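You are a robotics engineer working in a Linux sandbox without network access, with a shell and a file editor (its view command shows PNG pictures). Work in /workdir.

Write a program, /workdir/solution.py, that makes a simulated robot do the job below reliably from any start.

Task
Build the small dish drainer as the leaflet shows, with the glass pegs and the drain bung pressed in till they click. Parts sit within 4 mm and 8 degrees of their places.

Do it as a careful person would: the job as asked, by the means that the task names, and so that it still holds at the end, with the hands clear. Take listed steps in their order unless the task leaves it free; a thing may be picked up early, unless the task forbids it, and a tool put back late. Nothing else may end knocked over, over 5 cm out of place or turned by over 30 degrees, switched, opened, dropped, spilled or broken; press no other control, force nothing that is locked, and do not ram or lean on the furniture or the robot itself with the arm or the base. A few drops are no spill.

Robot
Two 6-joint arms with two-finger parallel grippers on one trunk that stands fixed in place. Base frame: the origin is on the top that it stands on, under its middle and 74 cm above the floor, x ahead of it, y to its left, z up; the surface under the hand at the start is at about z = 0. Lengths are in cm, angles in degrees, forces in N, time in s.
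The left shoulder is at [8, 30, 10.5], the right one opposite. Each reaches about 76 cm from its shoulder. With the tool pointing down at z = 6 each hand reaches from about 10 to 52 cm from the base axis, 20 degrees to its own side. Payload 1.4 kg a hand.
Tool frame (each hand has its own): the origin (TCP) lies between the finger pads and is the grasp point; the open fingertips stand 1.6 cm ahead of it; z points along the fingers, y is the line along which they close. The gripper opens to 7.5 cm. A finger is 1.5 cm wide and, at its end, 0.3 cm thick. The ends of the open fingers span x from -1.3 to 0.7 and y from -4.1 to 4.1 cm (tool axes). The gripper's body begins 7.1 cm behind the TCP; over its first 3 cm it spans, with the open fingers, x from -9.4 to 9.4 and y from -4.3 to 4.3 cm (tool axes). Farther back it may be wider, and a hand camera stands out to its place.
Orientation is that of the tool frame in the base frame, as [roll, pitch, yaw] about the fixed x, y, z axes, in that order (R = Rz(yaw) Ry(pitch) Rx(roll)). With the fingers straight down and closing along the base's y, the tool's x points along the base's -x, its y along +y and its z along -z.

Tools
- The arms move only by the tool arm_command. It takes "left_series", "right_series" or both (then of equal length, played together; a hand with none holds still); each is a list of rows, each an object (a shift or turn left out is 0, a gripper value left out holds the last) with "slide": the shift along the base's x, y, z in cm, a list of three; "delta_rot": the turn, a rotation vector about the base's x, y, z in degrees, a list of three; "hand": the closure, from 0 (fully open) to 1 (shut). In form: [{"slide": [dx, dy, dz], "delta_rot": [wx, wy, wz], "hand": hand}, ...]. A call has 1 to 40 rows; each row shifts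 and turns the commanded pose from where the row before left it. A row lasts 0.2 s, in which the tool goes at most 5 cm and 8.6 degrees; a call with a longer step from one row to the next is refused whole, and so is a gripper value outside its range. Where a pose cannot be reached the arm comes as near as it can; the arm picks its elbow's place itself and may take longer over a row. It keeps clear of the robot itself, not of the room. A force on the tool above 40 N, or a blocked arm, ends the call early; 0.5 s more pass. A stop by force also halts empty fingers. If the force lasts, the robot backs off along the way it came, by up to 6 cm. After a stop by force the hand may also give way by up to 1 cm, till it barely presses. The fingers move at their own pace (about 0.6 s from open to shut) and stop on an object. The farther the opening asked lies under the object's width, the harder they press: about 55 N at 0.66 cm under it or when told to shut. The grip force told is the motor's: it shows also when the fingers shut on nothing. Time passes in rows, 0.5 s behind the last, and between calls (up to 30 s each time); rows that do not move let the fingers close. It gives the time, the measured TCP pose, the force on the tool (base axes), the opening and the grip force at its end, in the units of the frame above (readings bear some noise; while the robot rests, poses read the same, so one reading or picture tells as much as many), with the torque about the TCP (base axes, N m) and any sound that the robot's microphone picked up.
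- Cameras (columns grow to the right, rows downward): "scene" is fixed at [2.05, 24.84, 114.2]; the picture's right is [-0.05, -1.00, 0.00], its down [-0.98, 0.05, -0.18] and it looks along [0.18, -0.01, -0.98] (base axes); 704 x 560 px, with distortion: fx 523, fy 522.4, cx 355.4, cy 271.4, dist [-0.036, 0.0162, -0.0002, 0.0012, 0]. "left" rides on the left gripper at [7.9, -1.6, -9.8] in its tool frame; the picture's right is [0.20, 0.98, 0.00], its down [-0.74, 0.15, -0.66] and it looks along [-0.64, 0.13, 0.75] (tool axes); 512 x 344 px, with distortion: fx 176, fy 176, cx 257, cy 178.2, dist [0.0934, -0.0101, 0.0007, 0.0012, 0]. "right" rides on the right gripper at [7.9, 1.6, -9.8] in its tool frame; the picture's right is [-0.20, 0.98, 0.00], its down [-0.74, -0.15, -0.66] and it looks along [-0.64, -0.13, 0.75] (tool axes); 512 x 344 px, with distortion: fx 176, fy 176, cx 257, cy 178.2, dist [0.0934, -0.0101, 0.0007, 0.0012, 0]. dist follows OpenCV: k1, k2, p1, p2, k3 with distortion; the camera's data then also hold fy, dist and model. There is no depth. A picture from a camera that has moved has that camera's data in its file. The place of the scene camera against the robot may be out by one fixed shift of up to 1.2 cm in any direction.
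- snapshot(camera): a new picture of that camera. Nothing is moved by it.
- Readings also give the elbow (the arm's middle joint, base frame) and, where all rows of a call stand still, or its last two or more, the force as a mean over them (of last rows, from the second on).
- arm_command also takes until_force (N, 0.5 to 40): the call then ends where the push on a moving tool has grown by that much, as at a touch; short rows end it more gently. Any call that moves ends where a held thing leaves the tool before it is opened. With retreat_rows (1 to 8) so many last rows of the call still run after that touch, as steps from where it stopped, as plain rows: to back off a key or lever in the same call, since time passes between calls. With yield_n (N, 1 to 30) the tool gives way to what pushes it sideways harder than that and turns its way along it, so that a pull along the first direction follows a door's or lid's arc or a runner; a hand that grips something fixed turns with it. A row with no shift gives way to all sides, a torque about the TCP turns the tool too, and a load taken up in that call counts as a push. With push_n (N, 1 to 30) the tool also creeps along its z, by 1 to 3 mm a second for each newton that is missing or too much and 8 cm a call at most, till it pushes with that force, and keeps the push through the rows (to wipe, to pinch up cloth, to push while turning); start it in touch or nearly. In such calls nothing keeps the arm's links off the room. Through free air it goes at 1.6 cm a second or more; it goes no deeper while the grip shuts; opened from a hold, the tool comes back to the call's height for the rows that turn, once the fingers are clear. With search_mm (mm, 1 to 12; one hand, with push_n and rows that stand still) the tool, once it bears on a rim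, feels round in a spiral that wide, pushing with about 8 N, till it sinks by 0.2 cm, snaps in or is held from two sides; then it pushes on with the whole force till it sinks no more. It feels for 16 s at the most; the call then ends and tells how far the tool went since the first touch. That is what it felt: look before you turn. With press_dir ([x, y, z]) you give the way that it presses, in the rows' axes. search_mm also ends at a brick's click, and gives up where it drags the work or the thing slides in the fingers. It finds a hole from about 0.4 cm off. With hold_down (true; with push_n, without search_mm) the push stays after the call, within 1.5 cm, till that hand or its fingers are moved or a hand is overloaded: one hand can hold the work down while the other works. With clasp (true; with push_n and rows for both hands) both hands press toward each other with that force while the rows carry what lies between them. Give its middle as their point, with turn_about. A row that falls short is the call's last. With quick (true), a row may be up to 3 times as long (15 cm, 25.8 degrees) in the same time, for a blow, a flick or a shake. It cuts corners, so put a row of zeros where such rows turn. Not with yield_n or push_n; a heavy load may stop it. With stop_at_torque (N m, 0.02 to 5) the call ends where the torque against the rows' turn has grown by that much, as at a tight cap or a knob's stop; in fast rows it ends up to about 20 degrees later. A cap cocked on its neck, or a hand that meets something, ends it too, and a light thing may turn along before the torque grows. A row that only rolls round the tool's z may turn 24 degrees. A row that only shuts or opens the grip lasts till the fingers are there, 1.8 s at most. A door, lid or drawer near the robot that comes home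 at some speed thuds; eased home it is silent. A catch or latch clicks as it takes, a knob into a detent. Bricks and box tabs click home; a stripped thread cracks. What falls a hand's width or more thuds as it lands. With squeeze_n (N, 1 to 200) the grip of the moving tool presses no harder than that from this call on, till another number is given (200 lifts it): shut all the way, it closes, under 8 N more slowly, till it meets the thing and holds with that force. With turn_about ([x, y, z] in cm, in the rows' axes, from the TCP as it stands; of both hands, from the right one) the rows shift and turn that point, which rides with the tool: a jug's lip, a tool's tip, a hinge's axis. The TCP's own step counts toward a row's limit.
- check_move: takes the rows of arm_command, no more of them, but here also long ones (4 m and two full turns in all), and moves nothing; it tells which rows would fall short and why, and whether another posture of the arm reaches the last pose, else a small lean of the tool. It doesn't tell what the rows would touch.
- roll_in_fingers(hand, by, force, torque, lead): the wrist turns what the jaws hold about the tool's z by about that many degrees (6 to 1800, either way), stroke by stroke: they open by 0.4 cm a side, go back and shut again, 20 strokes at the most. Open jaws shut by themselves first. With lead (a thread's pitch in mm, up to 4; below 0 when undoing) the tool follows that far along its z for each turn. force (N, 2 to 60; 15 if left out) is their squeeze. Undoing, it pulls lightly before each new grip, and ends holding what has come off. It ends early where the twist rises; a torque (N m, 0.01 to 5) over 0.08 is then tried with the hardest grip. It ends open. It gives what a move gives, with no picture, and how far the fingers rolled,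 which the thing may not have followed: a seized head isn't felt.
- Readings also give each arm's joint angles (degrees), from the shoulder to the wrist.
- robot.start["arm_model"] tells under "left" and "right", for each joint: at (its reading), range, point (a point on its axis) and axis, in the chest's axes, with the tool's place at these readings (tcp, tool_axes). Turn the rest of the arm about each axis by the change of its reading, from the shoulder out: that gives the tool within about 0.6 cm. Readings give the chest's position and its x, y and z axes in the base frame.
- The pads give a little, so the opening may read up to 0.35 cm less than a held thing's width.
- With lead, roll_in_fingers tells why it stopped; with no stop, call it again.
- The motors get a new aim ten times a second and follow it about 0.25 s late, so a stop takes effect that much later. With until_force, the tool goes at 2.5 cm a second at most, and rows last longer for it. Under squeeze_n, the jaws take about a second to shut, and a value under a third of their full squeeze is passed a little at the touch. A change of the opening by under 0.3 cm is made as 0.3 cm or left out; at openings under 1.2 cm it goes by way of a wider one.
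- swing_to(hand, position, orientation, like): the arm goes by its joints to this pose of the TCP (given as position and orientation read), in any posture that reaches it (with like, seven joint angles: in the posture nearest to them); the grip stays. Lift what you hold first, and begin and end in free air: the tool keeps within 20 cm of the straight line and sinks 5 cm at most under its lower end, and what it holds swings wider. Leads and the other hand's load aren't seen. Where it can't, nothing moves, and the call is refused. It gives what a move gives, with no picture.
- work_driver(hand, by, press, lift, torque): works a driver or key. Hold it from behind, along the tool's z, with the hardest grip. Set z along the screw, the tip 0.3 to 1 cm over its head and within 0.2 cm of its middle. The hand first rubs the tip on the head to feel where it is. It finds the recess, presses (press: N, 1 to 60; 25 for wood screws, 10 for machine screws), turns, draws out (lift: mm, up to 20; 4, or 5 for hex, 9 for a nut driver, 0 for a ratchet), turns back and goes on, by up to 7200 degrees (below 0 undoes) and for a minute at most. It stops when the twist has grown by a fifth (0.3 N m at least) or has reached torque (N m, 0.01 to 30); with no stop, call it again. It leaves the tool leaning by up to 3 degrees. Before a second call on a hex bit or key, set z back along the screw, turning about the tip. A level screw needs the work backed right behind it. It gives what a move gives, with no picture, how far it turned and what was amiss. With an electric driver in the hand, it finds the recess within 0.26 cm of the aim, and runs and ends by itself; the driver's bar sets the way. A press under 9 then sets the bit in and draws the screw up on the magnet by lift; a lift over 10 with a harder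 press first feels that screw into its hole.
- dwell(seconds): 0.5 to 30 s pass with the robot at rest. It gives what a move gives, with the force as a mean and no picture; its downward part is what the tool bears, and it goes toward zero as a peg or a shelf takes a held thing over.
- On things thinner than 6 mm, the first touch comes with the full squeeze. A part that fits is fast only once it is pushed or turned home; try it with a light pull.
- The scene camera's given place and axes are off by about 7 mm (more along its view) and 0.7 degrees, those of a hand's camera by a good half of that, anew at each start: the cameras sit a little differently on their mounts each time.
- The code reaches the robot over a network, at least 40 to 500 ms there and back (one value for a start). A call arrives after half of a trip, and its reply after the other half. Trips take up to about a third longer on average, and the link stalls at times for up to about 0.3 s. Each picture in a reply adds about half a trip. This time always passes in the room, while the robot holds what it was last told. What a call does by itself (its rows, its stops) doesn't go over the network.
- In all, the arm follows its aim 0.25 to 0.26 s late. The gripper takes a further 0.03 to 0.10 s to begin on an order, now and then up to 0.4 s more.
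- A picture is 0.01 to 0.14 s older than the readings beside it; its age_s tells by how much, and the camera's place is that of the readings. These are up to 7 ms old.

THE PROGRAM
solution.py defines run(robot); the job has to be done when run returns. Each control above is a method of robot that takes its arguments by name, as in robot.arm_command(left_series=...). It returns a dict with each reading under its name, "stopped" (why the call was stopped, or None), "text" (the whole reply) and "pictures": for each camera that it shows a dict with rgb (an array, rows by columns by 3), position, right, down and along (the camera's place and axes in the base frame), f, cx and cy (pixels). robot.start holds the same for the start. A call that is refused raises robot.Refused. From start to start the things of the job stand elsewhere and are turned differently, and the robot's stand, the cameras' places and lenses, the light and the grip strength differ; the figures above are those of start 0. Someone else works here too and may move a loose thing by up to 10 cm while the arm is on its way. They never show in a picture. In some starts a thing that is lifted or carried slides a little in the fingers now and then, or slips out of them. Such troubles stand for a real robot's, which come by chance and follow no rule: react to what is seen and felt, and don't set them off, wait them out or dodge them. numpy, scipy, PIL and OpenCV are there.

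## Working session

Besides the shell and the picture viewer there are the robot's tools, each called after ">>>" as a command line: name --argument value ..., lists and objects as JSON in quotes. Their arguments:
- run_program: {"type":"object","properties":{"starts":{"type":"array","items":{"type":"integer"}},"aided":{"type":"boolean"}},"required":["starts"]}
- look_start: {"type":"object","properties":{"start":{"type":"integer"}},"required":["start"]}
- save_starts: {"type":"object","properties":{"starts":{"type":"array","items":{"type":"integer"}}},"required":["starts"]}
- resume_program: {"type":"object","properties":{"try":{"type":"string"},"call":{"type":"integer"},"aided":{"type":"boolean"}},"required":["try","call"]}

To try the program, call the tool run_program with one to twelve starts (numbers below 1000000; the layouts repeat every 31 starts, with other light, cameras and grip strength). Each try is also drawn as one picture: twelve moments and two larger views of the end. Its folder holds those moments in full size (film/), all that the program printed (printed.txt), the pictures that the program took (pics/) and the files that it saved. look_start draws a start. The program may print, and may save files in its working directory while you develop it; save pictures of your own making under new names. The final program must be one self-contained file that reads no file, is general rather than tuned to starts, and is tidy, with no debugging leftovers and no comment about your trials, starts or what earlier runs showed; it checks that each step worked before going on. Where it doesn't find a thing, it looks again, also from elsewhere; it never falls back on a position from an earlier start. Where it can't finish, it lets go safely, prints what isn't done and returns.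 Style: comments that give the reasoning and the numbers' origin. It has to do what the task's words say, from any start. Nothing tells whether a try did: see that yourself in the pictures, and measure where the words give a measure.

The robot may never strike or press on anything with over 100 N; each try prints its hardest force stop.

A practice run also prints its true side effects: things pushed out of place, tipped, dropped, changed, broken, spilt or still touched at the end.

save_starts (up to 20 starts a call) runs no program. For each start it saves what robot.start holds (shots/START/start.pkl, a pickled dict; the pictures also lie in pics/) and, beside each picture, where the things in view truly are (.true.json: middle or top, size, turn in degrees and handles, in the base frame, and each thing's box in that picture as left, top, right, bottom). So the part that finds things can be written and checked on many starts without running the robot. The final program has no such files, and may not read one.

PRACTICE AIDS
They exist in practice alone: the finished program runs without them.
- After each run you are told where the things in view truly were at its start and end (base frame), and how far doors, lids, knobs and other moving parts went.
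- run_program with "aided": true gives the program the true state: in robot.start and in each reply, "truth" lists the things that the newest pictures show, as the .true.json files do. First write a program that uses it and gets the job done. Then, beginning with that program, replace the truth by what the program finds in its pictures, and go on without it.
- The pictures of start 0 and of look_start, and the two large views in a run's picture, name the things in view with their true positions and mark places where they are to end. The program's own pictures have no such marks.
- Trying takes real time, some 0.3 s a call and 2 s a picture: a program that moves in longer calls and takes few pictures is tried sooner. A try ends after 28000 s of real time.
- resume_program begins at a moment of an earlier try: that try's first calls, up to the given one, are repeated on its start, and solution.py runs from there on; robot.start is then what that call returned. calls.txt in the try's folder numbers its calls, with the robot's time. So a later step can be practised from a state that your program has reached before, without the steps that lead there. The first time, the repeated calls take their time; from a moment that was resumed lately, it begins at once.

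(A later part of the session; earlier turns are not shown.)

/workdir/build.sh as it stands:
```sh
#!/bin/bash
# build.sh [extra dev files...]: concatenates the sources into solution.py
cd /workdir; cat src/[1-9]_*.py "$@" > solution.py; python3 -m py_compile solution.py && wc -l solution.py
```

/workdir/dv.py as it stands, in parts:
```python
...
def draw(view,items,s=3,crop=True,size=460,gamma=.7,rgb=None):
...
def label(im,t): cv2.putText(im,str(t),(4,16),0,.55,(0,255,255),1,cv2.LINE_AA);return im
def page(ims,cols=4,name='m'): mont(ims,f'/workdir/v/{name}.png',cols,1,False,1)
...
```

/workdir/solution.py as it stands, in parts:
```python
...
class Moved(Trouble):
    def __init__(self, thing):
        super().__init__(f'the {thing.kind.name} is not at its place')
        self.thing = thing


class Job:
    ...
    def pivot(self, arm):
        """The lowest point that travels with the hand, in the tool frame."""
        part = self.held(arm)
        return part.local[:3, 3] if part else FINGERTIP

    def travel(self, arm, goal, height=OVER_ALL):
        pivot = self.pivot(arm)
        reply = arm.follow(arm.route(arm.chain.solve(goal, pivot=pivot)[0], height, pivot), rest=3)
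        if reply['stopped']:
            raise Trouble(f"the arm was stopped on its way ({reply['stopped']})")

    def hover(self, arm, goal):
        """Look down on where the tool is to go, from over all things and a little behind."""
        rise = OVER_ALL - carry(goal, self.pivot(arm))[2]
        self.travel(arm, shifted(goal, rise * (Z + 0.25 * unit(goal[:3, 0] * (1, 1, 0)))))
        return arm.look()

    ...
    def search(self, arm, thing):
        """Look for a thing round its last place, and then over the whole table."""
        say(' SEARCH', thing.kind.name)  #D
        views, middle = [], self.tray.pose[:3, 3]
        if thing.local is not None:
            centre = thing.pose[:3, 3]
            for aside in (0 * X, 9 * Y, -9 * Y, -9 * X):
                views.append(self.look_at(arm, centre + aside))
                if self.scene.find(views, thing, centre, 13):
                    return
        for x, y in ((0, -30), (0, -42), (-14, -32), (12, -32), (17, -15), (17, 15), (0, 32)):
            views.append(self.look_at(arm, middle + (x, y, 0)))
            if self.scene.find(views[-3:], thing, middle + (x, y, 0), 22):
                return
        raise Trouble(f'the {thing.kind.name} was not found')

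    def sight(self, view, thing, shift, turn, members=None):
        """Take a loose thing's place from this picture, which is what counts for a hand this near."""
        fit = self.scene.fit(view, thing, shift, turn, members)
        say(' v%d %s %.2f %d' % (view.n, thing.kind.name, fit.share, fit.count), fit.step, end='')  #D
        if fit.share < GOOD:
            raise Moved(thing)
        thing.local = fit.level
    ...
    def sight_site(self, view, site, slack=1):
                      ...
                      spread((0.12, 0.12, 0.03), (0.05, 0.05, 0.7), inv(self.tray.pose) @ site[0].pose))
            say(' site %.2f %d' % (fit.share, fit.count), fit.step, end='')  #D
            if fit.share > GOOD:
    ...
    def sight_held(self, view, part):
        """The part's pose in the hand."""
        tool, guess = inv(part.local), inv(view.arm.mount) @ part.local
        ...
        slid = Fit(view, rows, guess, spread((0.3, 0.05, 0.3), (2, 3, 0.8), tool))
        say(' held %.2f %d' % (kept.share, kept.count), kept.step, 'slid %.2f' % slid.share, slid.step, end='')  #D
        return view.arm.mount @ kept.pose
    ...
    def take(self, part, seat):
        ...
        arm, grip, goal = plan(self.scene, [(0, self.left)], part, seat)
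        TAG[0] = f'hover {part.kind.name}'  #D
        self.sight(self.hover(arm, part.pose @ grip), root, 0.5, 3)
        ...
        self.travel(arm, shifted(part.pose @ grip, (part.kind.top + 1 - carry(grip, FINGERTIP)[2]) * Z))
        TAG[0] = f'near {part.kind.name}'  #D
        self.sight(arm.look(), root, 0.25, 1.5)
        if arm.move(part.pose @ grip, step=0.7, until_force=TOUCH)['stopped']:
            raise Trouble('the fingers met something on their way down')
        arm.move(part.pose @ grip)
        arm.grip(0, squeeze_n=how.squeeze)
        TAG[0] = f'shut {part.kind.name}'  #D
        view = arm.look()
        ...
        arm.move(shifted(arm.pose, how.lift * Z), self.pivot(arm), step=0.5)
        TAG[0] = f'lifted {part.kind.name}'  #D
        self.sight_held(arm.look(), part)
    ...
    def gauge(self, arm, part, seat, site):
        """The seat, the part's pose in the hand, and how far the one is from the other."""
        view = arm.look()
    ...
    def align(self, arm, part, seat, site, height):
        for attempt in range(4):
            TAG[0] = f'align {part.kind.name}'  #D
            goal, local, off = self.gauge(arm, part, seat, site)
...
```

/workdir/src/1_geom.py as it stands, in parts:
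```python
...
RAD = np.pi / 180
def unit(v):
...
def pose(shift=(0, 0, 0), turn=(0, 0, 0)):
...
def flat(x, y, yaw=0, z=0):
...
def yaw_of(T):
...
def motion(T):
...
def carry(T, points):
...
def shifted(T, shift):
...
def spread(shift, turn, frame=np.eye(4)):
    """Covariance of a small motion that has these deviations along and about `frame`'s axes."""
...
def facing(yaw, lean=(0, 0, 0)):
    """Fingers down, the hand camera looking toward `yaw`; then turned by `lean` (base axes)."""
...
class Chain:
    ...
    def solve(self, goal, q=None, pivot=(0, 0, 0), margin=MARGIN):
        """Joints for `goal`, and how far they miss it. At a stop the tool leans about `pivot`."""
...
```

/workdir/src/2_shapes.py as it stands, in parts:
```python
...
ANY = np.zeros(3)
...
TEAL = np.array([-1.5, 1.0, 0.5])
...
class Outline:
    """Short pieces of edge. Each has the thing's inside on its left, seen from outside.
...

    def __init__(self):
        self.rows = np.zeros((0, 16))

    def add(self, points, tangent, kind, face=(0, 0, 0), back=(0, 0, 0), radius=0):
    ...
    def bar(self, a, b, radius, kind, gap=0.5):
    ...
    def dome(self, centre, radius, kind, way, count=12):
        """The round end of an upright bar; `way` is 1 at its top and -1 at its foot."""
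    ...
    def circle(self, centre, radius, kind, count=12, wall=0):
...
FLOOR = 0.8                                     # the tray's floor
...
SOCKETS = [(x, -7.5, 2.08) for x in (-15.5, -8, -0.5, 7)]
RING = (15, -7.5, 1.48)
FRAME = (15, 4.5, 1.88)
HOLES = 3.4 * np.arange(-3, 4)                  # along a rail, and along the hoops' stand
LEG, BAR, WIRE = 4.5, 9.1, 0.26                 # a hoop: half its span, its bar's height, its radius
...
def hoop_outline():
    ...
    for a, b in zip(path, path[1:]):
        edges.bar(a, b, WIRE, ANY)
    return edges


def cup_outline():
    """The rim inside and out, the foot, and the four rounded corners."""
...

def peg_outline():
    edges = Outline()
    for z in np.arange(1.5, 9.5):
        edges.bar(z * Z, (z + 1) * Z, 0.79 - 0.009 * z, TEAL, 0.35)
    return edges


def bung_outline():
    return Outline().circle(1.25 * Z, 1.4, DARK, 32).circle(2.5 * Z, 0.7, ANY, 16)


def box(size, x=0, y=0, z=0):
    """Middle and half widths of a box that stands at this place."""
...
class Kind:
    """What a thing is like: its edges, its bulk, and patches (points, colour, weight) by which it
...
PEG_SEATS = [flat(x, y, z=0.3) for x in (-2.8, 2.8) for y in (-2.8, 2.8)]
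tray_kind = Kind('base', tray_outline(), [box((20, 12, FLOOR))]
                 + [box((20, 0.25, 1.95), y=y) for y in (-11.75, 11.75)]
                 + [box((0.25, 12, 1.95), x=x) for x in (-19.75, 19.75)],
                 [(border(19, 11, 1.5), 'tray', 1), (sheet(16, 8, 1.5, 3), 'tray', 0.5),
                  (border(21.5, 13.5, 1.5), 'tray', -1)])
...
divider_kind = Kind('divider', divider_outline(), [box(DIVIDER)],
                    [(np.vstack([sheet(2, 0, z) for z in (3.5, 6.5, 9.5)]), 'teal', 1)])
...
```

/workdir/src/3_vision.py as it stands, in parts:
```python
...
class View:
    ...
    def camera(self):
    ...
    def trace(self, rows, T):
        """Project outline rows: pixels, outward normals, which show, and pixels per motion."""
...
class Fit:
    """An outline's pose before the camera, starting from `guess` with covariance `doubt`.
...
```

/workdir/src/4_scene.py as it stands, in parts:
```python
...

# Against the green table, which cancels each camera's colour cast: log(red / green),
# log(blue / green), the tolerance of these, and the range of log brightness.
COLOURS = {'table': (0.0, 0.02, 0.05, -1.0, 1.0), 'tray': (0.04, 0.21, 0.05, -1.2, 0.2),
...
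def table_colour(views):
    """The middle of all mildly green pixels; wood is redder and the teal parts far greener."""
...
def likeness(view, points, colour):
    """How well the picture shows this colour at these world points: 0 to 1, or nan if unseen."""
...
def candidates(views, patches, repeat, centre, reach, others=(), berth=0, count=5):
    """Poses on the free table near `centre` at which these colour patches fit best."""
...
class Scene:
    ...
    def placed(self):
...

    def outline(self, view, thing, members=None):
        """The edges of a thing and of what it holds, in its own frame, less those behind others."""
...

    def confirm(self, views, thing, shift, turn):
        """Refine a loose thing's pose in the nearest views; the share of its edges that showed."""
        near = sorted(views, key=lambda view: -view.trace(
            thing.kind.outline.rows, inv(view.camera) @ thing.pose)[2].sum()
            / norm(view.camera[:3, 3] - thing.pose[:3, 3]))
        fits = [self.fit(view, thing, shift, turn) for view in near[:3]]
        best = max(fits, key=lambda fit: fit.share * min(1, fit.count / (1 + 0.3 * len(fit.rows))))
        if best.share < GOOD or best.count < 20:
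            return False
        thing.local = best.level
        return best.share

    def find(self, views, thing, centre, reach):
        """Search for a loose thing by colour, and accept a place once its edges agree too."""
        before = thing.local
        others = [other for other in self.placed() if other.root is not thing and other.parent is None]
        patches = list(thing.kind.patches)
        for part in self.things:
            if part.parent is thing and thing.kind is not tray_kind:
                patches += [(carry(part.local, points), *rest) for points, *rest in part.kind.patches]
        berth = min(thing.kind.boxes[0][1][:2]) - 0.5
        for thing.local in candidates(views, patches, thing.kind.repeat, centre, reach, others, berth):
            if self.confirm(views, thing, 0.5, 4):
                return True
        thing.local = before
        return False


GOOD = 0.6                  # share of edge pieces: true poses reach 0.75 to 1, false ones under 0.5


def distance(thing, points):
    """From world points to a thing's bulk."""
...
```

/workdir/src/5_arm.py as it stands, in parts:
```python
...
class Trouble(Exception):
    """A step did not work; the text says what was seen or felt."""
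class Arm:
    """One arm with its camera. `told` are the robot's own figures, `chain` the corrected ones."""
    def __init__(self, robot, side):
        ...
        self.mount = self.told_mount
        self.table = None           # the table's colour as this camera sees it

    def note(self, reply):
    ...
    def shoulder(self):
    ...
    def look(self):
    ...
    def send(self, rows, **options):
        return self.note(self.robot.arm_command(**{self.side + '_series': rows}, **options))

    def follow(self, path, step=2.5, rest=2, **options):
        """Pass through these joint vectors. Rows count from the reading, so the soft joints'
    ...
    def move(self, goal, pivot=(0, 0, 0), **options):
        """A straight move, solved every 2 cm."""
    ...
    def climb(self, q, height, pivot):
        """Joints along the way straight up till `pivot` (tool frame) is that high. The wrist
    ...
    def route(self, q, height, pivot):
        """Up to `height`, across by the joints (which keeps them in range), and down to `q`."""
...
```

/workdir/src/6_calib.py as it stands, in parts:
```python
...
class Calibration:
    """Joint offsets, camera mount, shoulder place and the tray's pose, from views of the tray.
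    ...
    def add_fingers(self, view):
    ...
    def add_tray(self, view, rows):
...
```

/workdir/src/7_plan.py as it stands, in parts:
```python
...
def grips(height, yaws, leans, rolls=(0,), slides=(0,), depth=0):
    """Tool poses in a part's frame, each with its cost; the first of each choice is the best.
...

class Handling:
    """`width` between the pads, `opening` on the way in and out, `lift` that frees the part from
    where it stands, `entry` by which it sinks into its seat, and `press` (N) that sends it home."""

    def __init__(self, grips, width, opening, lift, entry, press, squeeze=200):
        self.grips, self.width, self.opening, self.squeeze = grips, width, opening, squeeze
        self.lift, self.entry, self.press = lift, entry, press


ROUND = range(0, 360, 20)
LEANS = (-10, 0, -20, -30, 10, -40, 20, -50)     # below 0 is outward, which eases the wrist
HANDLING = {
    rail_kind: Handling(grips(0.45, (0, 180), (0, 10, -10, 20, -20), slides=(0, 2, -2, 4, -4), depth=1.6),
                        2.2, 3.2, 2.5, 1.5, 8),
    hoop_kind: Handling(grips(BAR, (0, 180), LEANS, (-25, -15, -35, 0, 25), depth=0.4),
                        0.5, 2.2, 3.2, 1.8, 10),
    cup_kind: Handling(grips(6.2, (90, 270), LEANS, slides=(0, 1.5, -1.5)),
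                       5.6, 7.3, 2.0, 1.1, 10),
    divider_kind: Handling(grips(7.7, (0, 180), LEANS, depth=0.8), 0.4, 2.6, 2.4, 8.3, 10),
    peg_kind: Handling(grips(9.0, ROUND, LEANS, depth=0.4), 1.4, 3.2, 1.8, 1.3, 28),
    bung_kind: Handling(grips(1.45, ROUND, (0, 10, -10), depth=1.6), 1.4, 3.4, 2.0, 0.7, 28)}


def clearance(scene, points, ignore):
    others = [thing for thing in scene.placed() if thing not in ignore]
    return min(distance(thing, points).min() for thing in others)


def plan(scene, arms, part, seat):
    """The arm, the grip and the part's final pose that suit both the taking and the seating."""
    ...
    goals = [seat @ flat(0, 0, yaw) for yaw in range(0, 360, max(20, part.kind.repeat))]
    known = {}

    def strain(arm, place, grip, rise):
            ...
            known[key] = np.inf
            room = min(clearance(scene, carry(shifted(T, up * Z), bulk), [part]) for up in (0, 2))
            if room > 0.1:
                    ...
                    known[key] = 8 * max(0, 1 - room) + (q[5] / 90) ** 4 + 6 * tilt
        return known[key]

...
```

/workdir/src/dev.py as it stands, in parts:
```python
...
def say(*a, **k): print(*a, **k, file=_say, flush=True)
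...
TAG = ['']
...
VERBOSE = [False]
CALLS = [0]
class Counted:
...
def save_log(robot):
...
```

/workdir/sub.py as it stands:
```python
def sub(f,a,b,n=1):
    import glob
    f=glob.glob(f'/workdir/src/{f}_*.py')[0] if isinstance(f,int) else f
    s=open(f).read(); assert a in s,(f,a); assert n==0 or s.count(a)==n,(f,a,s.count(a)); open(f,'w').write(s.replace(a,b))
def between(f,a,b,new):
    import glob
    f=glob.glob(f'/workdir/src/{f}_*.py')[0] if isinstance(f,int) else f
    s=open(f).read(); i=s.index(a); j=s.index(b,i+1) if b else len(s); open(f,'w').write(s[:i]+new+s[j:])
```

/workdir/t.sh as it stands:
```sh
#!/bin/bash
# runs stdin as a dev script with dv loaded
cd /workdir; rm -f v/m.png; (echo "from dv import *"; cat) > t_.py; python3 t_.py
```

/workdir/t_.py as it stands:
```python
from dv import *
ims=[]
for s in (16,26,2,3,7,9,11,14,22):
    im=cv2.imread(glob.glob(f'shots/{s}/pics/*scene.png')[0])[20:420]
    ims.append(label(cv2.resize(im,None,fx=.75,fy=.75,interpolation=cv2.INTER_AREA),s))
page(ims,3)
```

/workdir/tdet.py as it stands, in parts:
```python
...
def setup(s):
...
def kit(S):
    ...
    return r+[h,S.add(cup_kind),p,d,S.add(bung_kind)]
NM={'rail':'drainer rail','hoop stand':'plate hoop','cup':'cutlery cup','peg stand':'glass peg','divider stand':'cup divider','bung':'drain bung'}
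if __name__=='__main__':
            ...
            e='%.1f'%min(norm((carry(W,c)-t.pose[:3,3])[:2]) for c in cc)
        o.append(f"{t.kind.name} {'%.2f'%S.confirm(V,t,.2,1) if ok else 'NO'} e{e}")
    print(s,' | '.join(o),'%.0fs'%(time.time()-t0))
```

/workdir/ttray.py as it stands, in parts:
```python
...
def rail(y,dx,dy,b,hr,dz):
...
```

View /workdir/v/m.png

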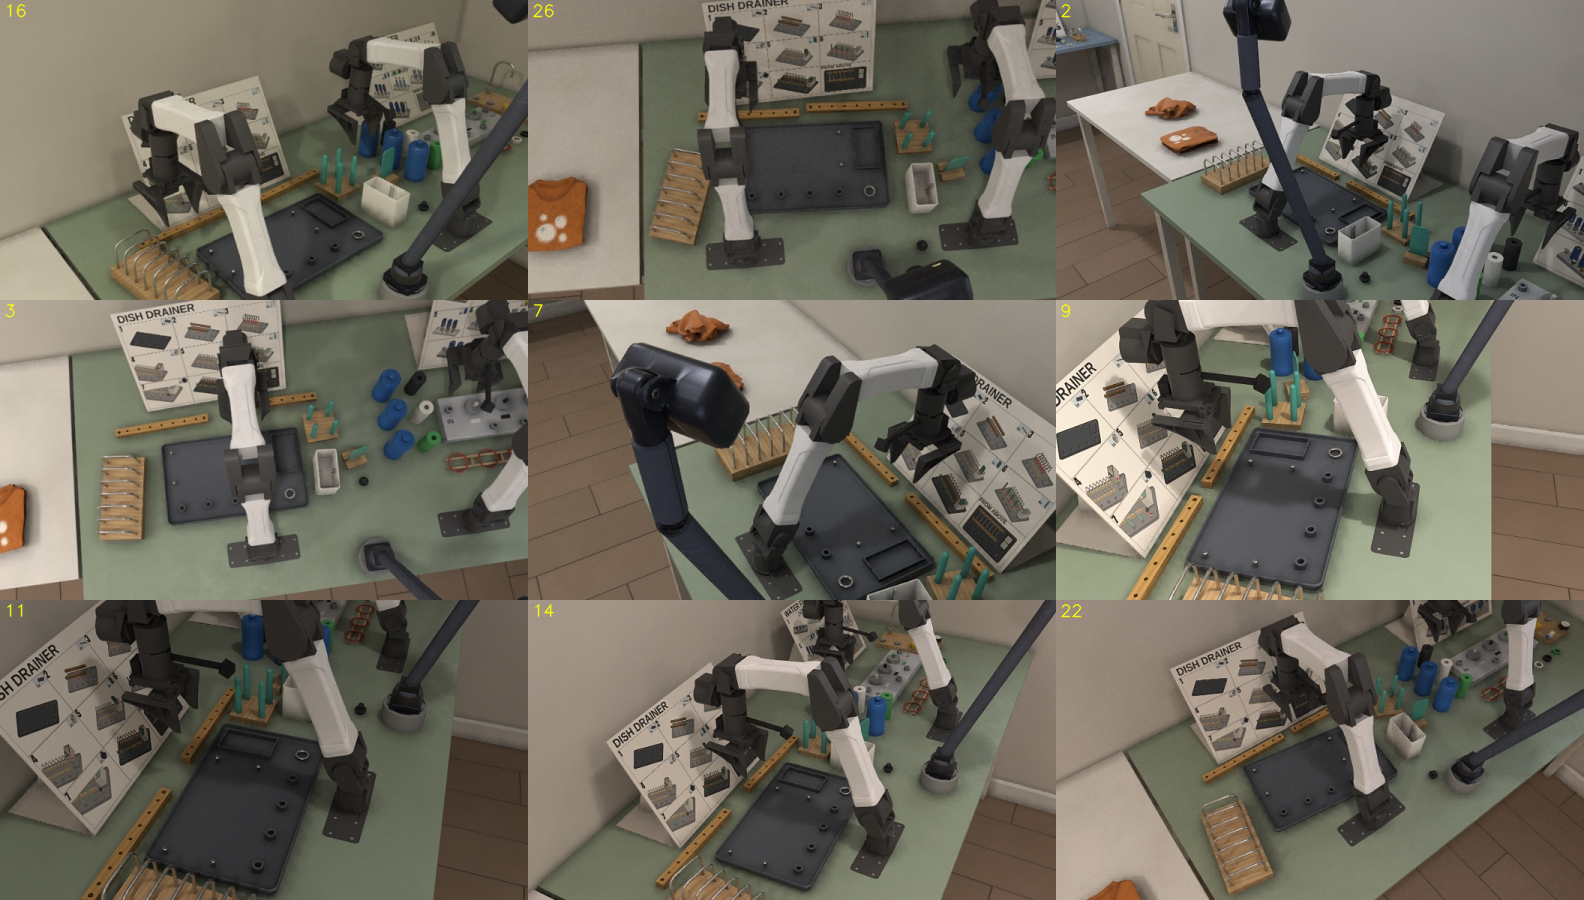

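```bash
cd /workdir && cp -r src src_014 && python3 - <<'E'
from sub import *
between(2,'def peg_outline','def bung_outline','''def peg_outline():
    """A tapering shaft with a round head, on a thinner stub."""
    edges = Outline().bar(0.2 * Z, 0.6 * Z, 0.55, TEAL, 0.2)
    for z in np.arange(1.6, 9.5):
        edges.bar(z * Z, (z + 1) * Z, 0.815 - 0.0125 * z, TEAL, 0.35)
    edges.circle(0 * Z, 0.47, TEAL, 14, wall=1).circle(1.28 * Z, 0.75, TEAL, 20, wall=1)
    return edges.dome(9.85 * Z, 0.68, TEAL, 1, 20)


''')
sub(2,'''        edges.bar(a, b, WIRE, ANY)
    return edges
''','''        edges.bar(a, b, WIRE, ANY)
    for x in (-LEG, LEG):
        edges.dome((x, 0, WIRE), WIRE, ANY, -1, 8)
    return edges
''')
open('src/2_shapes.py','a').write('''
# The robot's own feet, which the hand has to keep away from.
mast_kind = Kind('mast', Outline(), [box((4.6, 4.6, 4)), box((3.2, 3.2, 25))])
shoulder_kind = Kind('shoulder', Outline(), [box((3.6, 10, 1)), box((4, 4, 15))])
''')
sub(4,'''    def __init__(self):
        self.things = []
''','''    GROUND = np.mgrid[-20:80, -80:100, 0:1][..., 0].transpose(1, 2, 0)     # a point per cm

    def __init__(self):
        self.things, self.bare = [], np.zeros(self.GROUND.shape[:2], bool)
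''')
sub(4,'''    def outline(self, view, thing, members=None):''','''    def note_table(self, view):
        self.bare |= likeness(view, self.GROUND, 'table') > 0.5

    def strange_ground(self):
        """Cells on or beside which something unknown may stand: no bare table was seen there."""
        known = self.bare.copy()
        for thing in self.placed():
            known |= distance(thing, self.GROUND + 0.5 * Z) < 2
        strange = cv2.morphologyEx(np.uint8(~known), cv2.MORPH_OPEN, np.ones((3, 3)))
        return cv2.dilate(strange, np.ones((3, 3)))

    def outline(self, view, thing, members=None):''')
between(4,'    def confirm(','GOOD = 0.6','''    def confirm(self, views, thing, shift, turn):
        """Refine a loose thing's pose in the nearest views: the share of its edges that showed,
        and the pose."""
        near = sorted(views, key=lambda view: -view.trace(
            thing.kind.outline.rows, inv(view.camera) @ thing.pose)[2].sum()
            / norm(view.camera[:3, 3] - thing.pose[:3, 3]))
        fits = [self.fit(view, thing, shift, turn) for view in near[:3]]
        best = max(fits, key=lambda fit: fit.share * min(1, fit.count / (1 + 0.3 * len(fit.rows))))
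        return best.share * (best.count >= 20), best.level

    def find(self, views, thing, centre, reach, least=GOOD):
        """Search for a loose thing by colour, and accept the place where its edges agree best."""
        before, found = thing.local, None
        others = [other for other in self.placed() if other.root is not thing and other.parent is None]
        patches = list(thing.kind.patches)
        for part in self.things:
            if part.parent is thing and thing.kind is not tray_kind:
                patches += [(carry(part.local, points), *rest) for points, *rest in part.kind.patches]
        berth = min(thing.kind.boxes[0][1][:2]) - 0.5
        for thing.local in candidates(views, patches, thing.kind.repeat, centre, reach, others, berth):
            if thing.kind is tray_kind and abs(yaw_of(inv(before) @ thing.local)) > 90:
                thing.local = thing.local @ flat(0, 0, 180)
            share, place = self.confirm(views, thing, 0.5, 4)
            if share > least:
                least, found = share, place
            if share > SURE:
                break
        thing.local = before if found is None else found
        return found is not None


''')
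sub(4,'''GOOD = 0.6                  # share of edge pieces: true poses reach 0.75 to 1, false ones under 0.5


''','')
sub(4,'''
# Against the green table''','''
# Shares of an outline that meet edges: true poses reach 0.75 to 1 and false ones stay under 0.5,
# except for long things that are shifted along themselves.
GOOD, SURE = 0.6, 0.88

# Against the green table''')
between(7,'class Handling','ROUND =','''class Handling:
    """`width` between the pads, `opening` on the way in and out, and the `lift` that frees the part
    from where it stands. Over its seat it meets the rim at height `entry` and is guided from
    `inside` down; it has to arrive within `play`, and `press` (N) sends it home."""

    def __init__(self, grips, width, opening, lift, entry, inside, play, press, clicks=False):
        self.grips, self.width, self.opening, self.lift = grips, width, opening, lift
        self.entry, self.inside, self.play, self.press, self.clicks = entry, inside, play, press, clicks


''')
between(7,'HANDLING = {','def clearance','''HANDLING = {
    rail_kind: Handling(grips(0.45, (0, 180), (0, 10, -10, 20, -20), slides=(0, 2, -2, 4, -4), depth=1.6),
                        2.2, 3.2, 2.5, 1.5, 0.9, 0.1, 8),
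    hoop_kind: Handling(grips(BAR, (0, 180), LEANS, (-25, -15, -35, 0, 25), depth=0.4),
                        0.5, 2.2, 3.2, 1.8, 1.1, 0.08, 10),
    cup_kind: Handling(grips(6.2, (90, 270), LEANS, slides=(0, 1.5, -1.5)),
                       5.6, 7.3, 2.0, 1.1, 0.6, 0.1, 10),
    divider_kind: Handling(grips(7.7, (0, 180), LEANS, depth=0.8),
                           0.4, 2.6, 2.4, 8.1, 6.9, 0.1, 10),
    peg_kind: Handling(grips(9.0, ROUND, LEANS, depth=0.4),
                       1.4, 3.2, 1.8, 1.3, 0.95, 0.15, 28, clicks=True),
    bung_kind: Handling(grips(1.45, ROUND, (0, -10, 10, -20), depth=1.6),
                        1.4, 3.4, 2.0, 0.8, 0.55, 0.12, 28, clicks=True)}
TALLEST = 12.5              # of the things that share the table


''')
sub(7,'''    known = {}
''','''    strange, known = scene.strange_ground(), {}
''')
between(7,"            room = min(","        return known[key]",'''            points = carry(T, bulk)
            room = min(clearance(scene, points + up * Z, [part]) for up in (0, 2))
            if room > 0.1:
                q, miss = arm.chain.solve(T)
                tilt = arm.chain.solve(shifted(T, rise * Z), q, inv(grip)[:3, 3])[1]
                if miss < 0.05 and tilt < 1.2:
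                    i, j, _ = (points[points[:, 2] < TALLEST] - scene.GROUND[0, 0]).round().astype(int).T
                    known[key] = (8 * max(0, 1 - room) + 0.15 * strange[i, j].sum()
                                  + (q[5] / 90) ** 4 + 6 * tilt)
''')
E
cat > src/8_job.py <<'E'


# ---------------------------------------------------------------------------------------------
# The job
# ---------------------------------------------------------------------------------------------

OVER_ALL = TALLEST + 1.5
FINGERTIP = np.array([0, 0, 1.65])
DOWN = [0, 0, -1]

# Tool places (tray frame) and headings from which the cameras see the tray and the kit.
TRAY_VIEWS = {'left': [(0, -4, 18, 0), (-8, -2, 13, -70), (8, -3, 13, 80), (0, 8, 14, 0)],
              'right': [(16, -3, 19, 75), (12, -9, 17, 0), (16, 8, 17, 135), (4, -4, 17, 75)]}
KIT_VIEWS = [(-20, -6, 20, 70), (-16, 6, 19, 10), (16, 4, 19, -25), (30, -2, 19, -50), (21, -12, 21, -75)]


class Moved(Trouble):
    def __init__(self, thing):
        super().__init__(f'the {thing.kind.name} is not at its place')
        self.thing = thing


class Job:
    def __init__(self, robot):
        self.scene, self.arms = Scene(), [Arm(robot, 'left'), Arm(robot, 'right')]
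        self.arm, self.seated = self.arms[0], []
        add = self.scene.add
        add(mast_kind, None, flat(0, 0))
        for arm in self.arms:
            add(shoulder_kind, None, flat(*arm.shoulder[:2]))
        self.tray = add(tray_kind)
        self.rails = [add(rail_kind), add(rail_kind)]
        stand = add(hoop_stand_kind)
        self.hoops = [add(hoop_kind, stand, flat(x, 0, 90, 0.4)) for x in HOLES]
        self.cup = add(cup_kind)
        stand = add(peg_stand_kind)
        self.pegs = [add(peg_kind, stand, seat) for seat in PEG_SEATS]
        self.divider = add(divider_kind, add(divider_stand_kind), flat(0, 0, 0, 0.4))
        self.bung = add(bung_kind)

    # ----- moving about

    @property
    def held(self):
        return next((thing for thing in self.scene.things if thing.parent is self.arm), None)

    @property
    def pivot(self):
        """The lowest point that travels with the hand, in the tool frame."""
        return self.held.local[:3, 3] if self.held else FINGERTIP

    def travel(self, goal, height=OVER_ALL):
        arm = self.arm
        reply = arm.follow(arm.route(arm.chain.solve(goal, pivot=self.pivot)[0], height, self.pivot), rest=3)
        if reply['stopped']:
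            raise Trouble(f"the arm was stopped on its way ({reply['stopped']})")

    def rise(self, height, **options):
        """Straight up till the lowest point is that high."""
        arm = self.arm
        return arm.follow(arm.climb(arm.q, height, self.pivot), **options)

    def hover(self, goal):
        """Look down on where the tool is to go, from over all things and a little behind."""
        rise = OVER_ALL - carry(goal, self.pivot)[2]
        self.travel(shifted(goal, rise * (Z + 0.25 * unit(goal[:3, 0] * (1, 1, 0)))))
        return self.arm.look()

    def look_from(self, x, y, z, heading):
        place = carry(self.tray.pose, (x, y, z))
        self.travel(shifted(facing(yaw_of(self.tray.pose) + 90 + heading), place), min(z - 2, OVER_ALL))
        return self.arm.look()

    def look_at(self, point):
        way = (point - self.arm.shoulder) * (1, 1, 0)
        place = self.arm.shoulder * (1, 1, 0) + unit(way) * np.clip(norm(way) - 5, 16, 42)
        view = self.hover(shifted(facing(np.arctan2(way[1], way[0]) / RAD), place + 6 * Z))
        self.scene.note_table(view)
        return view

    def park(self):
        """Fold the arm away to its own side, well over the table."""
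        side = np.sign(self.arm.shoulder[1])
        self.travel(shifted(facing(50 * side, 20 * pose(turn=50 * side * Z)[:3, :3] @ -Y),
                            self.arm.shoulder * (1, 1, 0) + (15, 18 * side, 21)), 17)

    def use(self, arm):
        if arm is not self.arm:
            self.park()
            self.arm = arm

    # ----- finding things

    def calibrate(self, views, places):
        """Correct the working arm's figures from views of the tray; more views are appended."""
        arm, tray = self.arm, self.tray
        first = arm is self.arms[0]
        calibration = Calibration(arm, tray.pose, not first)

        def add(view):
            fit = calibration.add_tray(view, self.scene.outline(view, tray, self.groundwork))
            if first:
                tray.local = calibration.tray
            return fit.share

        for place in places:
            views.append(self.look_from(*place))
            if len(calibration.sightings) < 3:
                calibration.add_fingers(views[-1])
            add(views[-1])
        shares = [add(view) for view in views]
        say('cal', arm.side, np.array(shares), calibration.x[:6], calibration.x[12:])  #D
        if len(calibration.sightings) < 3:
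            raise Trouble(f'the {arm.side} camera could not make out the base')
        arm.table = table_colour(views)
        for view in views:
            self.scene.note_table(view)

    def survey(self):
        left, right = self.arms
        self.arm = right
        self.park()
        self.arm, tray = left, self.tray
        views = [left.look()]
        self.travel(shifted(facing(0), (21, 24, 19)))
        views.append(left.look())
        left.table = table_colour(views)
        tray.local = next(candidates(views, tray_kind.patches, 180, np.array([28, 22, 0]), 25, []))
        if yaw_of(tray.local) > 0:
            tray.local = tray.local @ flat(0, 0, 180)
        self.calibrate(views, TRAY_VIEWS['left'] + KIT_VIEWS)
        for thing in self.scene.things:
            if thing.local is None:
                found = self.scene.find(views, thing, tray.pose[:3, 3], 50)
                say(thing.kind.name, found and (thing.pose[:2, 3], round(yaw_of(thing.pose))), end='; ')  #D
        say()  #D

    def search(self, thing):
        """Look for a thing round its last place, and then over the whole table."""
        say(' SEARCH', thing.kind.name)  #D
        TAG[0] = f'search {thing.kind.name}'  #D
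        views, middle = [], self.tray.pose[:3, 3]
        if thing.local is not None:
            centre = thing.pose[:3, 3]
            for aside in (0 * X, 9 * Y, -9 * Y, -9 * X):
                views.append(self.look_at(centre + aside))
                if self.scene.find(views, thing, centre, 13):
                    return
        for x, y in ((0, -30), (0, -42), (-14, -32), (12, -32), (17, -15), (17, 15), (0, 32)):
            views.append(self.look_at(middle + (x, y, 0)))
            if self.scene.find(views[-3:], thing, middle + (x, y, 0), 22):
                return
        raise Trouble(f'the {thing.kind.name} was not found')

    @property
    def groundwork(self):
        return [self.tray] + [rail for rail in self.rails if rail.parent is self.tray]

    def sight(self, view, thing, shift, turn, members=None):
        """Take a loose thing's place from this picture, which is what counts for a hand this near."""
        fit = self.scene.fit(view, thing, shift, turn, members)
        if fit.share < SURE and shift > 0.3:
            if self.scene.find([view], thing, thing.pose[:3, 3], 11, max(GOOD, fit.share + 0.1)):
                say(' REFOUND from %.2f' % fit.share, end='')  #D
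                raise Moved(thing)
        say(' v%d %s %.2f %d' % (view.n, thing.kind.name, fit.share, fit.count), fit.step, end='')  #D
        if fit.share < GOOD:
            raise Moved(thing)
        thing.local = fit.level
        return fit.seen

    def sight_site(self, view, part, slack=1):
        """The tray's pose as the parts that form this part's seat show it."""
        tray = self.sight(view, self.tray, 0.2 * slack, 0.5 * slack, self.groundwork)
        site = {hoop_kind: self.rails, divider_kind: [self.cup]}.get(part.kind)
        if site:
            fit = Fit(view, self.scene.outline(view, self.tray, site), inv(view.camera) @ tray,
                      spread((0.12, 0.12, 0.03), (0.05, 0.05, 0.7), inv(self.tray.pose) @ site[0].pose))
            say(' site %.2f %d' % (fit.share, fit.count), fit.step, end='')  #D
            if fit.share > GOOD:
                return view.camera @ fit.pose
        return tray

    def sight_held(self, view, part):
        """The part's pose in the hand."""
        tool, guess = inv(part.local), inv(view.arm.mount) @ part.local
        rows, spin = self.scene.outline(view, part), part.kind.repeat > 1
        kept = Fit(view, rows, guess, spread(0.05, (0.3, 0.3, 0.3 * spin + 0.01), tool))
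        slid = Fit(view, rows, guess, spread((0.4, 0.05, 0.4), (2, 5, 0.8), tool))
        say(' held %.2f %d' % (kept.share, kept.count), kept.step, 'slid %.2f' % slid.share, slid.step, end='')  #D
        if slid.share > kept.share + 0.15:
            say(' SLID', end='')  #D
            part.local = view.arm.mount @ slid.pose
            return part.local
        return view.arm.mount @ kept.pose

    # ----- taking and seating

    def choose(self, part, seat):
        """Settle on the arm, the grip and the way round in which the part goes in."""
        while True:
            arms = sorted((3 * (arm is not self.arm) + 3 * (arm.table is None), k)
                          for k, arm in enumerate(self.arms))
            arm, grip, goal = plan(self.scene, [(cost, self.arms[k]) for cost, k in arms],
                                   part, self.tray.pose @ seat)
            self.use(arm)
            if arm.table is not None:
                return grip, inv(self.tray.pose) @ goal
            self.calibrate([], TRAY_VIEWS[arm.side])

    def take(self, part, grip):
        arm, how, root = self.arm, HANDLING[part.kind], part.root
        aim = inv(root.pose) @ part.pose @ grip
        TAG[0] = f'hover {part.kind.name}'  #D
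        self.sight(self.hover(root.pose @ aim), root, 0.5, 3)
        arm.grip(how.opening)
        self.travel(shifted(root.pose @ aim, (part.kind.top + 1 - carry(grip, FINGERTIP)[2]) * Z))
        TAG[0] = f'near {part.kind.name}'  #D
        goal = self.sight(arm.look(), root, 0.25, 1.5) @ aim
        if arm.move(goal, step=0.7, until_force=14)['stopped']:
            raise Trouble('the fingers met something on their way down')
        arm.move(goal)
        arm.grip(0)
        if abs(arm.opening + 0.1 - how.width) > 0.3:
            raise Trouble(f'the fingers shut to {arm.opening} cm on the {part.kind.name}')
        TAG[0] = f'shut {part.kind.name}'  #D
        view = arm.look()
        say()  #D
        seen = self.sight(view, root, 0.15, 1)
        part.parent, part.local = arm, inv(arm.pose) @ seen @ inv(root.pose) @ part.pose
        say(' shut', arm.opening, motion(part.local @ grip), 'axis', arm.pose[:3, 2], 'x', arm.pose[:3, 0], arm.q)  #D
        arm.move(shifted(arm.pose, how.lift * Z), self.pivot, step=0.5)
        TAG[0] = f'lifted {part.kind.name}'  #D
        self.sight_held(arm.look(), part)
        say(arm.opening, arm.force)  #D

    def gauge(self, part, seat):
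        """The seat, the part's pose in the hand, and how far the one is from the other."""
        view = self.arm.look()
        goal, local = self.sight_site(view, part) @ seat, self.sight_held(view, part)
        off = motion(inv(goal) @ self.arm.pose @ local)
        say(' off', off)  #D
        return goal, local, off

    def steer(self, goal, local, heights, **options):
        """Take the held part through these heights over `goal`."""
        arm, path = self.arm, [self.arm.q]
        for height in heights:
            path.append(arm.chain.solve(shifted(goal, height * Z) @ inv(local), path[-1], local[:3, 3], 0.5)[0])
        return arm.follow(path[1:], **options)

    def align(self, part, seat):
        """Bring the part just over its seat. Joints that reverse drift by 2 to 4 mm, so each
        correction ends on a way down, like the one that follows."""
        how = HANDLING[part.kind]
        TAG[0] = f'over {part.kind.name}'  #D
        view = self.hover(self.tray.pose @ seat @ inv(part.local))
        self.sight_site(view, part, 3)
        self.sight_held(view, part)
        say()  #D
        self.travel(shifted(self.tray.pose @ seat, (how.entry + 2) * Z) @ inv(part.local))
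        TAG[0] = f'align {part.kind.name}'  #D
        for attempt in range(5):
            goal, local, off = self.gauge(part, seat)
            height = off[2] - how.entry
            if attempt == 4 or norm(off[:2]) < 2 * how.play and height < 0.8:
                return goal, local
            if height < 1:
                self.steer(goal, local, [how.entry + 1.5], step=0.7)
            self.steer(goal, local, [how.entry + 1.1, how.entry + 0.5], step=0.5)

    def insert(self, part, seat):
        arm, how = self.arm, HANDLING[part.kind]
        goal, local = self.align(part, seat)
        VERBOSE[0] = True  #D
        arm.heard, height = [], how.entry + 0.2
        for attempt in range(4):
            self.steer(goal, local, np.linspace(height, -0.2, 2 + int(height / 2)), step=0.25, until_force=6)
            TAG[0] = f'down {part.kind.name}'  #D
            height = self.gauge(part, seat)[2][2]
            if height < how.inside:
                break
            arm.send([{}] * 8, push_n=10, press_dir=DOWN, search_mm=5)
            TAG[0] = f'felt {part.kind.name}'  #D
            goal, local, off = self.gauge(part, seat)
            height = off[2]
            if height < 1 and height < how.inside:
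                break
            if height > how.inside:
                raise Trouble(f'the {part.kind.name} did not enter its seat')
        for attempt in range(3):
            arm.send([{}] * 8, push_n=min(30, how.press + 4 * attempt), press_dir=DOWN)
            TAG[0] = f'pressed {part.kind.name}'  #D
            height = self.gauge(part, seat)[2][2]
            if arm.heard if how.clicks else height < 0.25:
                return
        raise Trouble(f'the {part.kind.name} did not go home')

    def release(self, part, seat):
        arm = self.arm
        arm.grip(HANDLING[part.kind].opening)
        VERBOSE[0] = False  #D
        part.parent, part.local = self.tray, seat
        self.rise(seat[2, 3] + part.kind.top + 1.5, step=1)
        TAG[0] = f'placed {part.kind.name}'  #D
        view = arm.look()
        tray = self.sight(view, self.tray, 0.3, 1, self.groundwork)
        fit = Fit(view, self.scene.outline(view, part), inv(view.camera) @ tray @ seat, spread(0.2, 1))
        say(' placed %.2f %d' % (fit.share, fit.count), fit.step)  #D

    def install(self, part, seat):
        lost = part.root if part.root.local is None else None
        for attempt in range(4):
            try:
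                say('==', part.kind.name, attempt, CALLS[0])  #D
                if lost:
                    self.search(lost)
                    lost = None
                if self.held is None:
                    grip, seat = self.choose(part, seat)
                    self.take(part, grip)
                self.insert(part, seat)
                self.release(part, seat)
                self.seated.append(part)
                return
            except Trouble as trouble:
                say('\nTROUBLE', trouble)  #D
                VERBOSE[0] = False  #D
                print(f'{part.kind.name}: {trouble}')
                lost = trouble.thing if isinstance(trouble, Moved) else None
                if self.held is None:
                    self.arm.grip(max(self.arm.opening, HANDLING[part.kind].opening))
                self.rise(OVER_ALL, step=1)
        raise Trouble(f'the {part.kind.name} could not be put in')

    def build(self):
        self.survey()

        def pick(parts, way):
            """The part not yet seated that stands farthest in this direction."""
            return max((part for part in parts if part not in self.seated),
                       key=lambda part: -99 if part.root.local is None else part.pose[:3, 3] @ way)

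        for y in (9, 0):
            self.install(pick(self.rails, Y), flat(-4.5, y, 0, FLOOR))
        for x in HOLES:
            self.install(pick(self.hoops, X), flat(x - 4.5, 4.5, 90, FLOOR))
        self.install(self.cup, flat(*FRAME[:2], 0, FLOOR))
        self.install(self.divider, flat(*FRAME[:2], 0, FLOOR + 0.4))
        for x, y, _ in SOCKETS:
            self.install(pick(self.pegs, -X), flat(x, y, 0, FLOOR))
        self.install(self.bung, flat(*RING[:2], 0, FLOOR))


def run(robot):
    robot = Counted(robot)  #D
    job = Job(robot)
    try:
        job.build()
        job.park()
    except Trouble as trouble:
        print(trouble)
    finally:  #D
        save_log(robot)  #D
E
python3 - <<'E'
from sub import *
sub(5,'''        self.table = None ''','''        self.heard = []
        self.table = None ''')
sub(5,'''        return self.note(self.robot.arm_command(**{self.side + '_series': rows}, **options))
''','''        reply = self.robot.arm_command(**{self.side + '_series': rows}, **options)
        if reply.get('heard'):
            self.heard.append(reply['heard'])
        return self.note(reply)
''')
sub('tdet.py',"'%.2f'%S.confirm(V,t,.2,1)","'%.2f'%S.confirm(V,t,.2,1)[0]")
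E
./build.sh src/dev.py && time python3 tdet.py
```

```text
1390 solution.py
1 rail 1.00 e0.1 | rail 1.00 e0.1 | hoop stand 0.91 e0.2 | cup 0.99 e0.2 | peg stand 1.00 e0.1 | divider stand 1.00 e0.5 | bung 0.79 e? 5s
0 rail 1.00 e0.3 | rail 1.00 e0.2 | hoop stand 0.91 e0.5 | cup 0.87 e0.4 | peg stand 0.94 e0.3 | divider stand 0.80 e2.3 | bung 0.83 e? 5s
5 rail 1.00 e0.1 | rail 1.00 e0.1 | hoop stand 0.87 e0.7 | cup 0.85 e0.1 | peg stand 0.94 e0.1 | divider stand 0.88 e0.3 | bung 0.90 e0.2 5s
16 rail 1.00 e0.1 | rail 1.00 e0.2 | hoop stand 0.93 e0.1 | cup 0.91 e0.2 | peg stand 1.00 e0.1 | divider stand 0.99 e0.2 | bung 0.79 e? 5s
17 rail 1.00 e0.0 | rail 1.00 e0.1 | hoop stand 0.90 e0.3 | cup 0.88 e0.1 | peg stand 0.99 e0.1 | divider stand 0.95 e0.4 | bung 0.91 e? 5s
19 rail 1.00 e0.0 | rail 1.00 e0.1 | hoop stand 0.89 e0.2 | cup 0.86 e0.1 | peg stand 0.95 e0.1 | divider stand 0.94 e0.6 | bung 0.81 e? 5s
26 rail 1.00 e0.0 | rail 1.00 e0.0 | hoop stand 0.91 e0.1 | cup 0.95 e0.2 | peg stand 1.00 e0.1 | divider stand 0.93 e0.3 | bung 0.92 e? 5s
23 rail 1.00 e0.2 | rail 0.99 e0.2 | hoop stand 0.89 e1.5 | cup 0.83 e0.4 | peg stand 0.95 e0.1 | divider stand 0.92 e0.5 | bung 0.93 e0.3 5s
12 rail 1.00 e0.3 | rail 1.00 e0.5 | hoop stand 0.90 e0.5 | cup 0.80 e0.4 | peg stand 0.93 e0.4 | divider stand 0.02 e16.8 | bung 0.88 e? 6s
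20 rail 1.00 e0.3 | rail 0.99 e0.2 | hoop stand 0.87 e0.2 | cup 0.82 e0.3 | peg stand 0.92 e0.3 | divider stand 0.78 e0.6 | bung 0.83 e0.3 6s
real	0m52.610s
user	1m39.172s
sys	0m0.252s
```

```bash
cd /workdir && ls src && ./t.sh <<'E'
from tdet import *
import tdet
ims=[]
for s in (0,12):
    S,V,T,W,tray=setup(s);K=kit(S)
    for t in K[:5]: S.find(V,t,tray[:3,3],50)
    t=K[5];print(s,carry(W,T['cup divider'][0]['centre']),T['cup divider'][0])
    others=[o for o in S.placed() if o.parent is None]
    patches=list(t.kind.patches)+[(carry(flat(0,0,0,.4),p),*r) for p,*r in divider_kind.patches]
    for t.local in candidates(V,patches,180,tray[:3,3],50,others,2):
        near=sorted(V,key=lambda v:-v.trace(t.kind.outline.rows,inv(v.camera)@t.pose)[2].sum()/norm(v.camera[:3,3]-t.pose[:3,3]))
        F=[S.fit(v,t,.5,4) for v in near[:3]]
        print('  ',t.pose[:2,3],round(yaw_of(t.pose)),[(round(f.share,2),int(f.count),len(f.rows),f.level[:2,3],round(yaw_of(f.level))) for f in F])
        if len(ims)<12 and max(f.share for f in F)>.55:
            ims+=[label(draw(f.view,[(f.rows,f.pose)],size=300),f'{s} {f.share:.2f} {f.count}') for f in F]
page(ims,6)
E
```

```text
1_geom.py
2_shapes.py
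3_vision.py
4_scene.py
5_arm.py
6_calib.py
7_plan.py
8_job.py
dev.py
0 [26.09 -5.37  5.7 ] {'name': 'cup divider', 'centre': [24.5, -6.0, 5.7], 'size': [4.9, 0.4, 10.5], 'yaw': -69.0, 'tilt': 0, 'foot_top_z': [0.4, 10.9], 'box': [473, 239, 505, 258]}
   [26.69 -6.27] 120 [(np.float64(0.92), 76, 355, array([26.6 , -5.88]), 112), (np.float64(0.78), 127, 366, array([26.8 , -5.65]), 112), (0, 0, 198, array([26.69, -6.27]), 120)]
   [ 24.19 -17.77] 120 [(np.float64(0.31), 136, 384, array([ 24.78, -17.25]), 126), (np.float64(0.0), 20, 372, array([ 24.1 , -17.62]), 120), (0, 0, 372, array([ 24.19, -17.77]), 120)]
   [25.19 -3.77] 120 [(np.float64(0.87), 82, 277, array([25.56, -3.17]), 111), (np.float64(0.78), 107, 315, array([26.57, -5.33]), 113), (0, 0, 158, array([25.19, -3.77]), 120)]
12 [25.65 -6.01  5.7 ] {'name': 'cup divider', 'centre': [24.8, -6.7, 5.7], 'size': [4.9, 0.4, 10.5], 'yaw': -86.0, 'tilt': 0, 'foot_top_z': [0.4, 10.9], 'box': [484, 257, 520, 271]}
   [26.15 -6.21] 100 [(np.float64(0.78), 78, 256, array([26.18, -6.49]), 96), (np.float64(0.77), 53, 230, array([26.36, -6.37]), 98), (np.float64(0.94), 32, 233, array([26.22, -6.46]), 95)]
   [27.15 -9.21] 110 [(np.float64(0.44), 98, 329, array([26.83, -7.19]), 101), (np.float64(0.42), 110, 342, array([27.36, -8.81]), 94), (np.float64(0.4), 67, 371, array([26.81, -9.3 ]), 108)]
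   [ 37.65 -10.21] 130 [(np.float64(0.11), 28, 163, array([38.26, -9.58]), 127), (np.float64(0.2), 69, 187, array([38.72, -9.57]), 133), (np.float64(0.34), 38, 145, array([ 37.54, -10.05]), 130)]
   [43.15 -6.71] 130 [(np.float64(0.52), 33, 127, array([43.25, -5.83]), 137), (np.float64(0.89), 27, 132, array([42.35, -7.39]), 133), (np.float64(0.0), 27, 134, array([43.15, -6.71]), 130)]
   [ 22.15 -20.71] 120 [(np.float64(0.31), 96, 381, array([ 22.62, -20.44]), 119), (np.float64(0.25), 77, 372, array([ 22.79, -20.62]), 124), (0, 0, 372, array([ 22.15, -20.71]), 120)]
```

View /workdir/v/m.png

```text
read_image /workdir/v/m.png failed: ret.returncode=1, ret.stderr=b'convert: the picture is 9216x1500 pixels; each side may be at most 4096\n'
```

```bash
cd /workdir && python3 - <<'E'
from sub import *
between(4,'    def confirm(','    def find(','''    def confirm(self, views, thing, shift, turn):
        """Refine a loose thing's pose in the nearest views; the share of its edges that they show."""
        def merit(fits):
            """A few pieces can match by chance, so ten that missed are counted in."""
            return sum(fit.share * fit.count for fit in fits) / (10 + sum(fit.count for fit in fits))

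        near = sorted(views, key=lambda view: -view.trace(
            thing.kind.outline.rows, inv(view.camera) @ thing.pose)[2].sum()
            / norm(view.camera[:3, 3] - thing.pose[:3, 3]))[:3]
        thing.local = max((self.fit(view, thing, shift, turn) for view in near),
                          key=lambda fit: fit.count * (fit.share - 0.5)).level
        return merit([self.fit(view, thing, 0.2, 1) for view in near])

''')
sub(4,'''            share, place = self.confirm(views, thing, 0.5, 4)
            if share > least:
                least, found = share, place
''','''            share = self.confirm(views, thing, 0.5, 4)
            if share > least:
                least, found = share, thing.local
''')
sub('tdet.py',"S.confirm(V,t,.2,1)[0]","S.confirm(V,t,.2,1)")
E
./build.sh src/dev.py && OMP_NUM_THREADS=1 OPENBLAS_NUM_THREADS=1 python3 tdet.py
```

```text
1393 solution.py
1 rail 0.99 e0.1 | rail 0.90 e0.2 | hoop stand 0.89 e0.2 | cup 0.92 e0.2 | peg stand 0.98 e0.1 | divider stand 0.87 e0.5 | bung 0.66 e? 6s
0 rail 0.98 e0.4 | rail 0.97 e0.2 | hoop stand 0.86 e0.3 | cup 0.85 e0.4 | peg stand 0.93 e0.3 | divider stand 0.86 e0.8 | bung 0.72 e? 7s
5 rail 0.98 e0.1 | rail 0.98 e0.1 | hoop stand 0.84 e0.7 | cup 0.83 e0.1 | peg stand 0.92 e0.1 | divider stand 0.88 e0.3 | bung 0.79 e0.2 7s
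16 rail 0.98 e0.1 | rail 0.98 e0.2 | hoop stand 0.85 e0.1 | cup 0.89 e0.2 | peg stand 0.96 e0.1 | divider stand 0.87 e0.2 | bung 0.67 e? 7s
17 rail 0.99 e0.0 | rail 0.99 e0.2 | hoop stand 0.89 e0.3 | cup 0.85 e0.1 | peg stand 0.98 e0.2 | divider stand 0.88 e0.4 | bung 0.81 e? 6s
19 rail 0.98 e0.0 | rail 0.99 e0.2 | hoop stand 0.86 e0.2 | cup 0.85 e0.1 | peg stand 0.92 e0.1 | divider stand 0.74 e0.6 | bung 0.74 e? 7s
26 rail 0.98 e0.0 | rail 0.99 e0.0 | hoop stand 0.85 e0.1 | cup 0.89 e0.2 | peg stand 0.96 e0.0 | divider stand 0.84 e0.3 | bung 0.74 e? 7s
23 rail 0.97 e0.2 | rail 0.96 e0.2 | hoop stand 0.86 e1.5 | cup 0.78 e0.4 | peg stand 0.92 e0.2 | divider stand 0.83 e0.5 | bung 0.79 e0.3 7s
12 rail 0.98 e0.3 | rail 0.98 e0.4 | hoop stand 0.86 e0.5 | cup 0.78 e0.4 | peg stand 0.88 e0.4 | divider stand 0.76 e0.7 | bung 0.75 e? 7s
20 rail 0.96 e0.3 | rail 0.96 e0.2 | hoop stand 0.82 e0.2 | cup 0.81 e0.3 | peg stand 0.89 e0.3 | divider stand 0.79 e0.4 | bung 0.75 e0.3 7s
```

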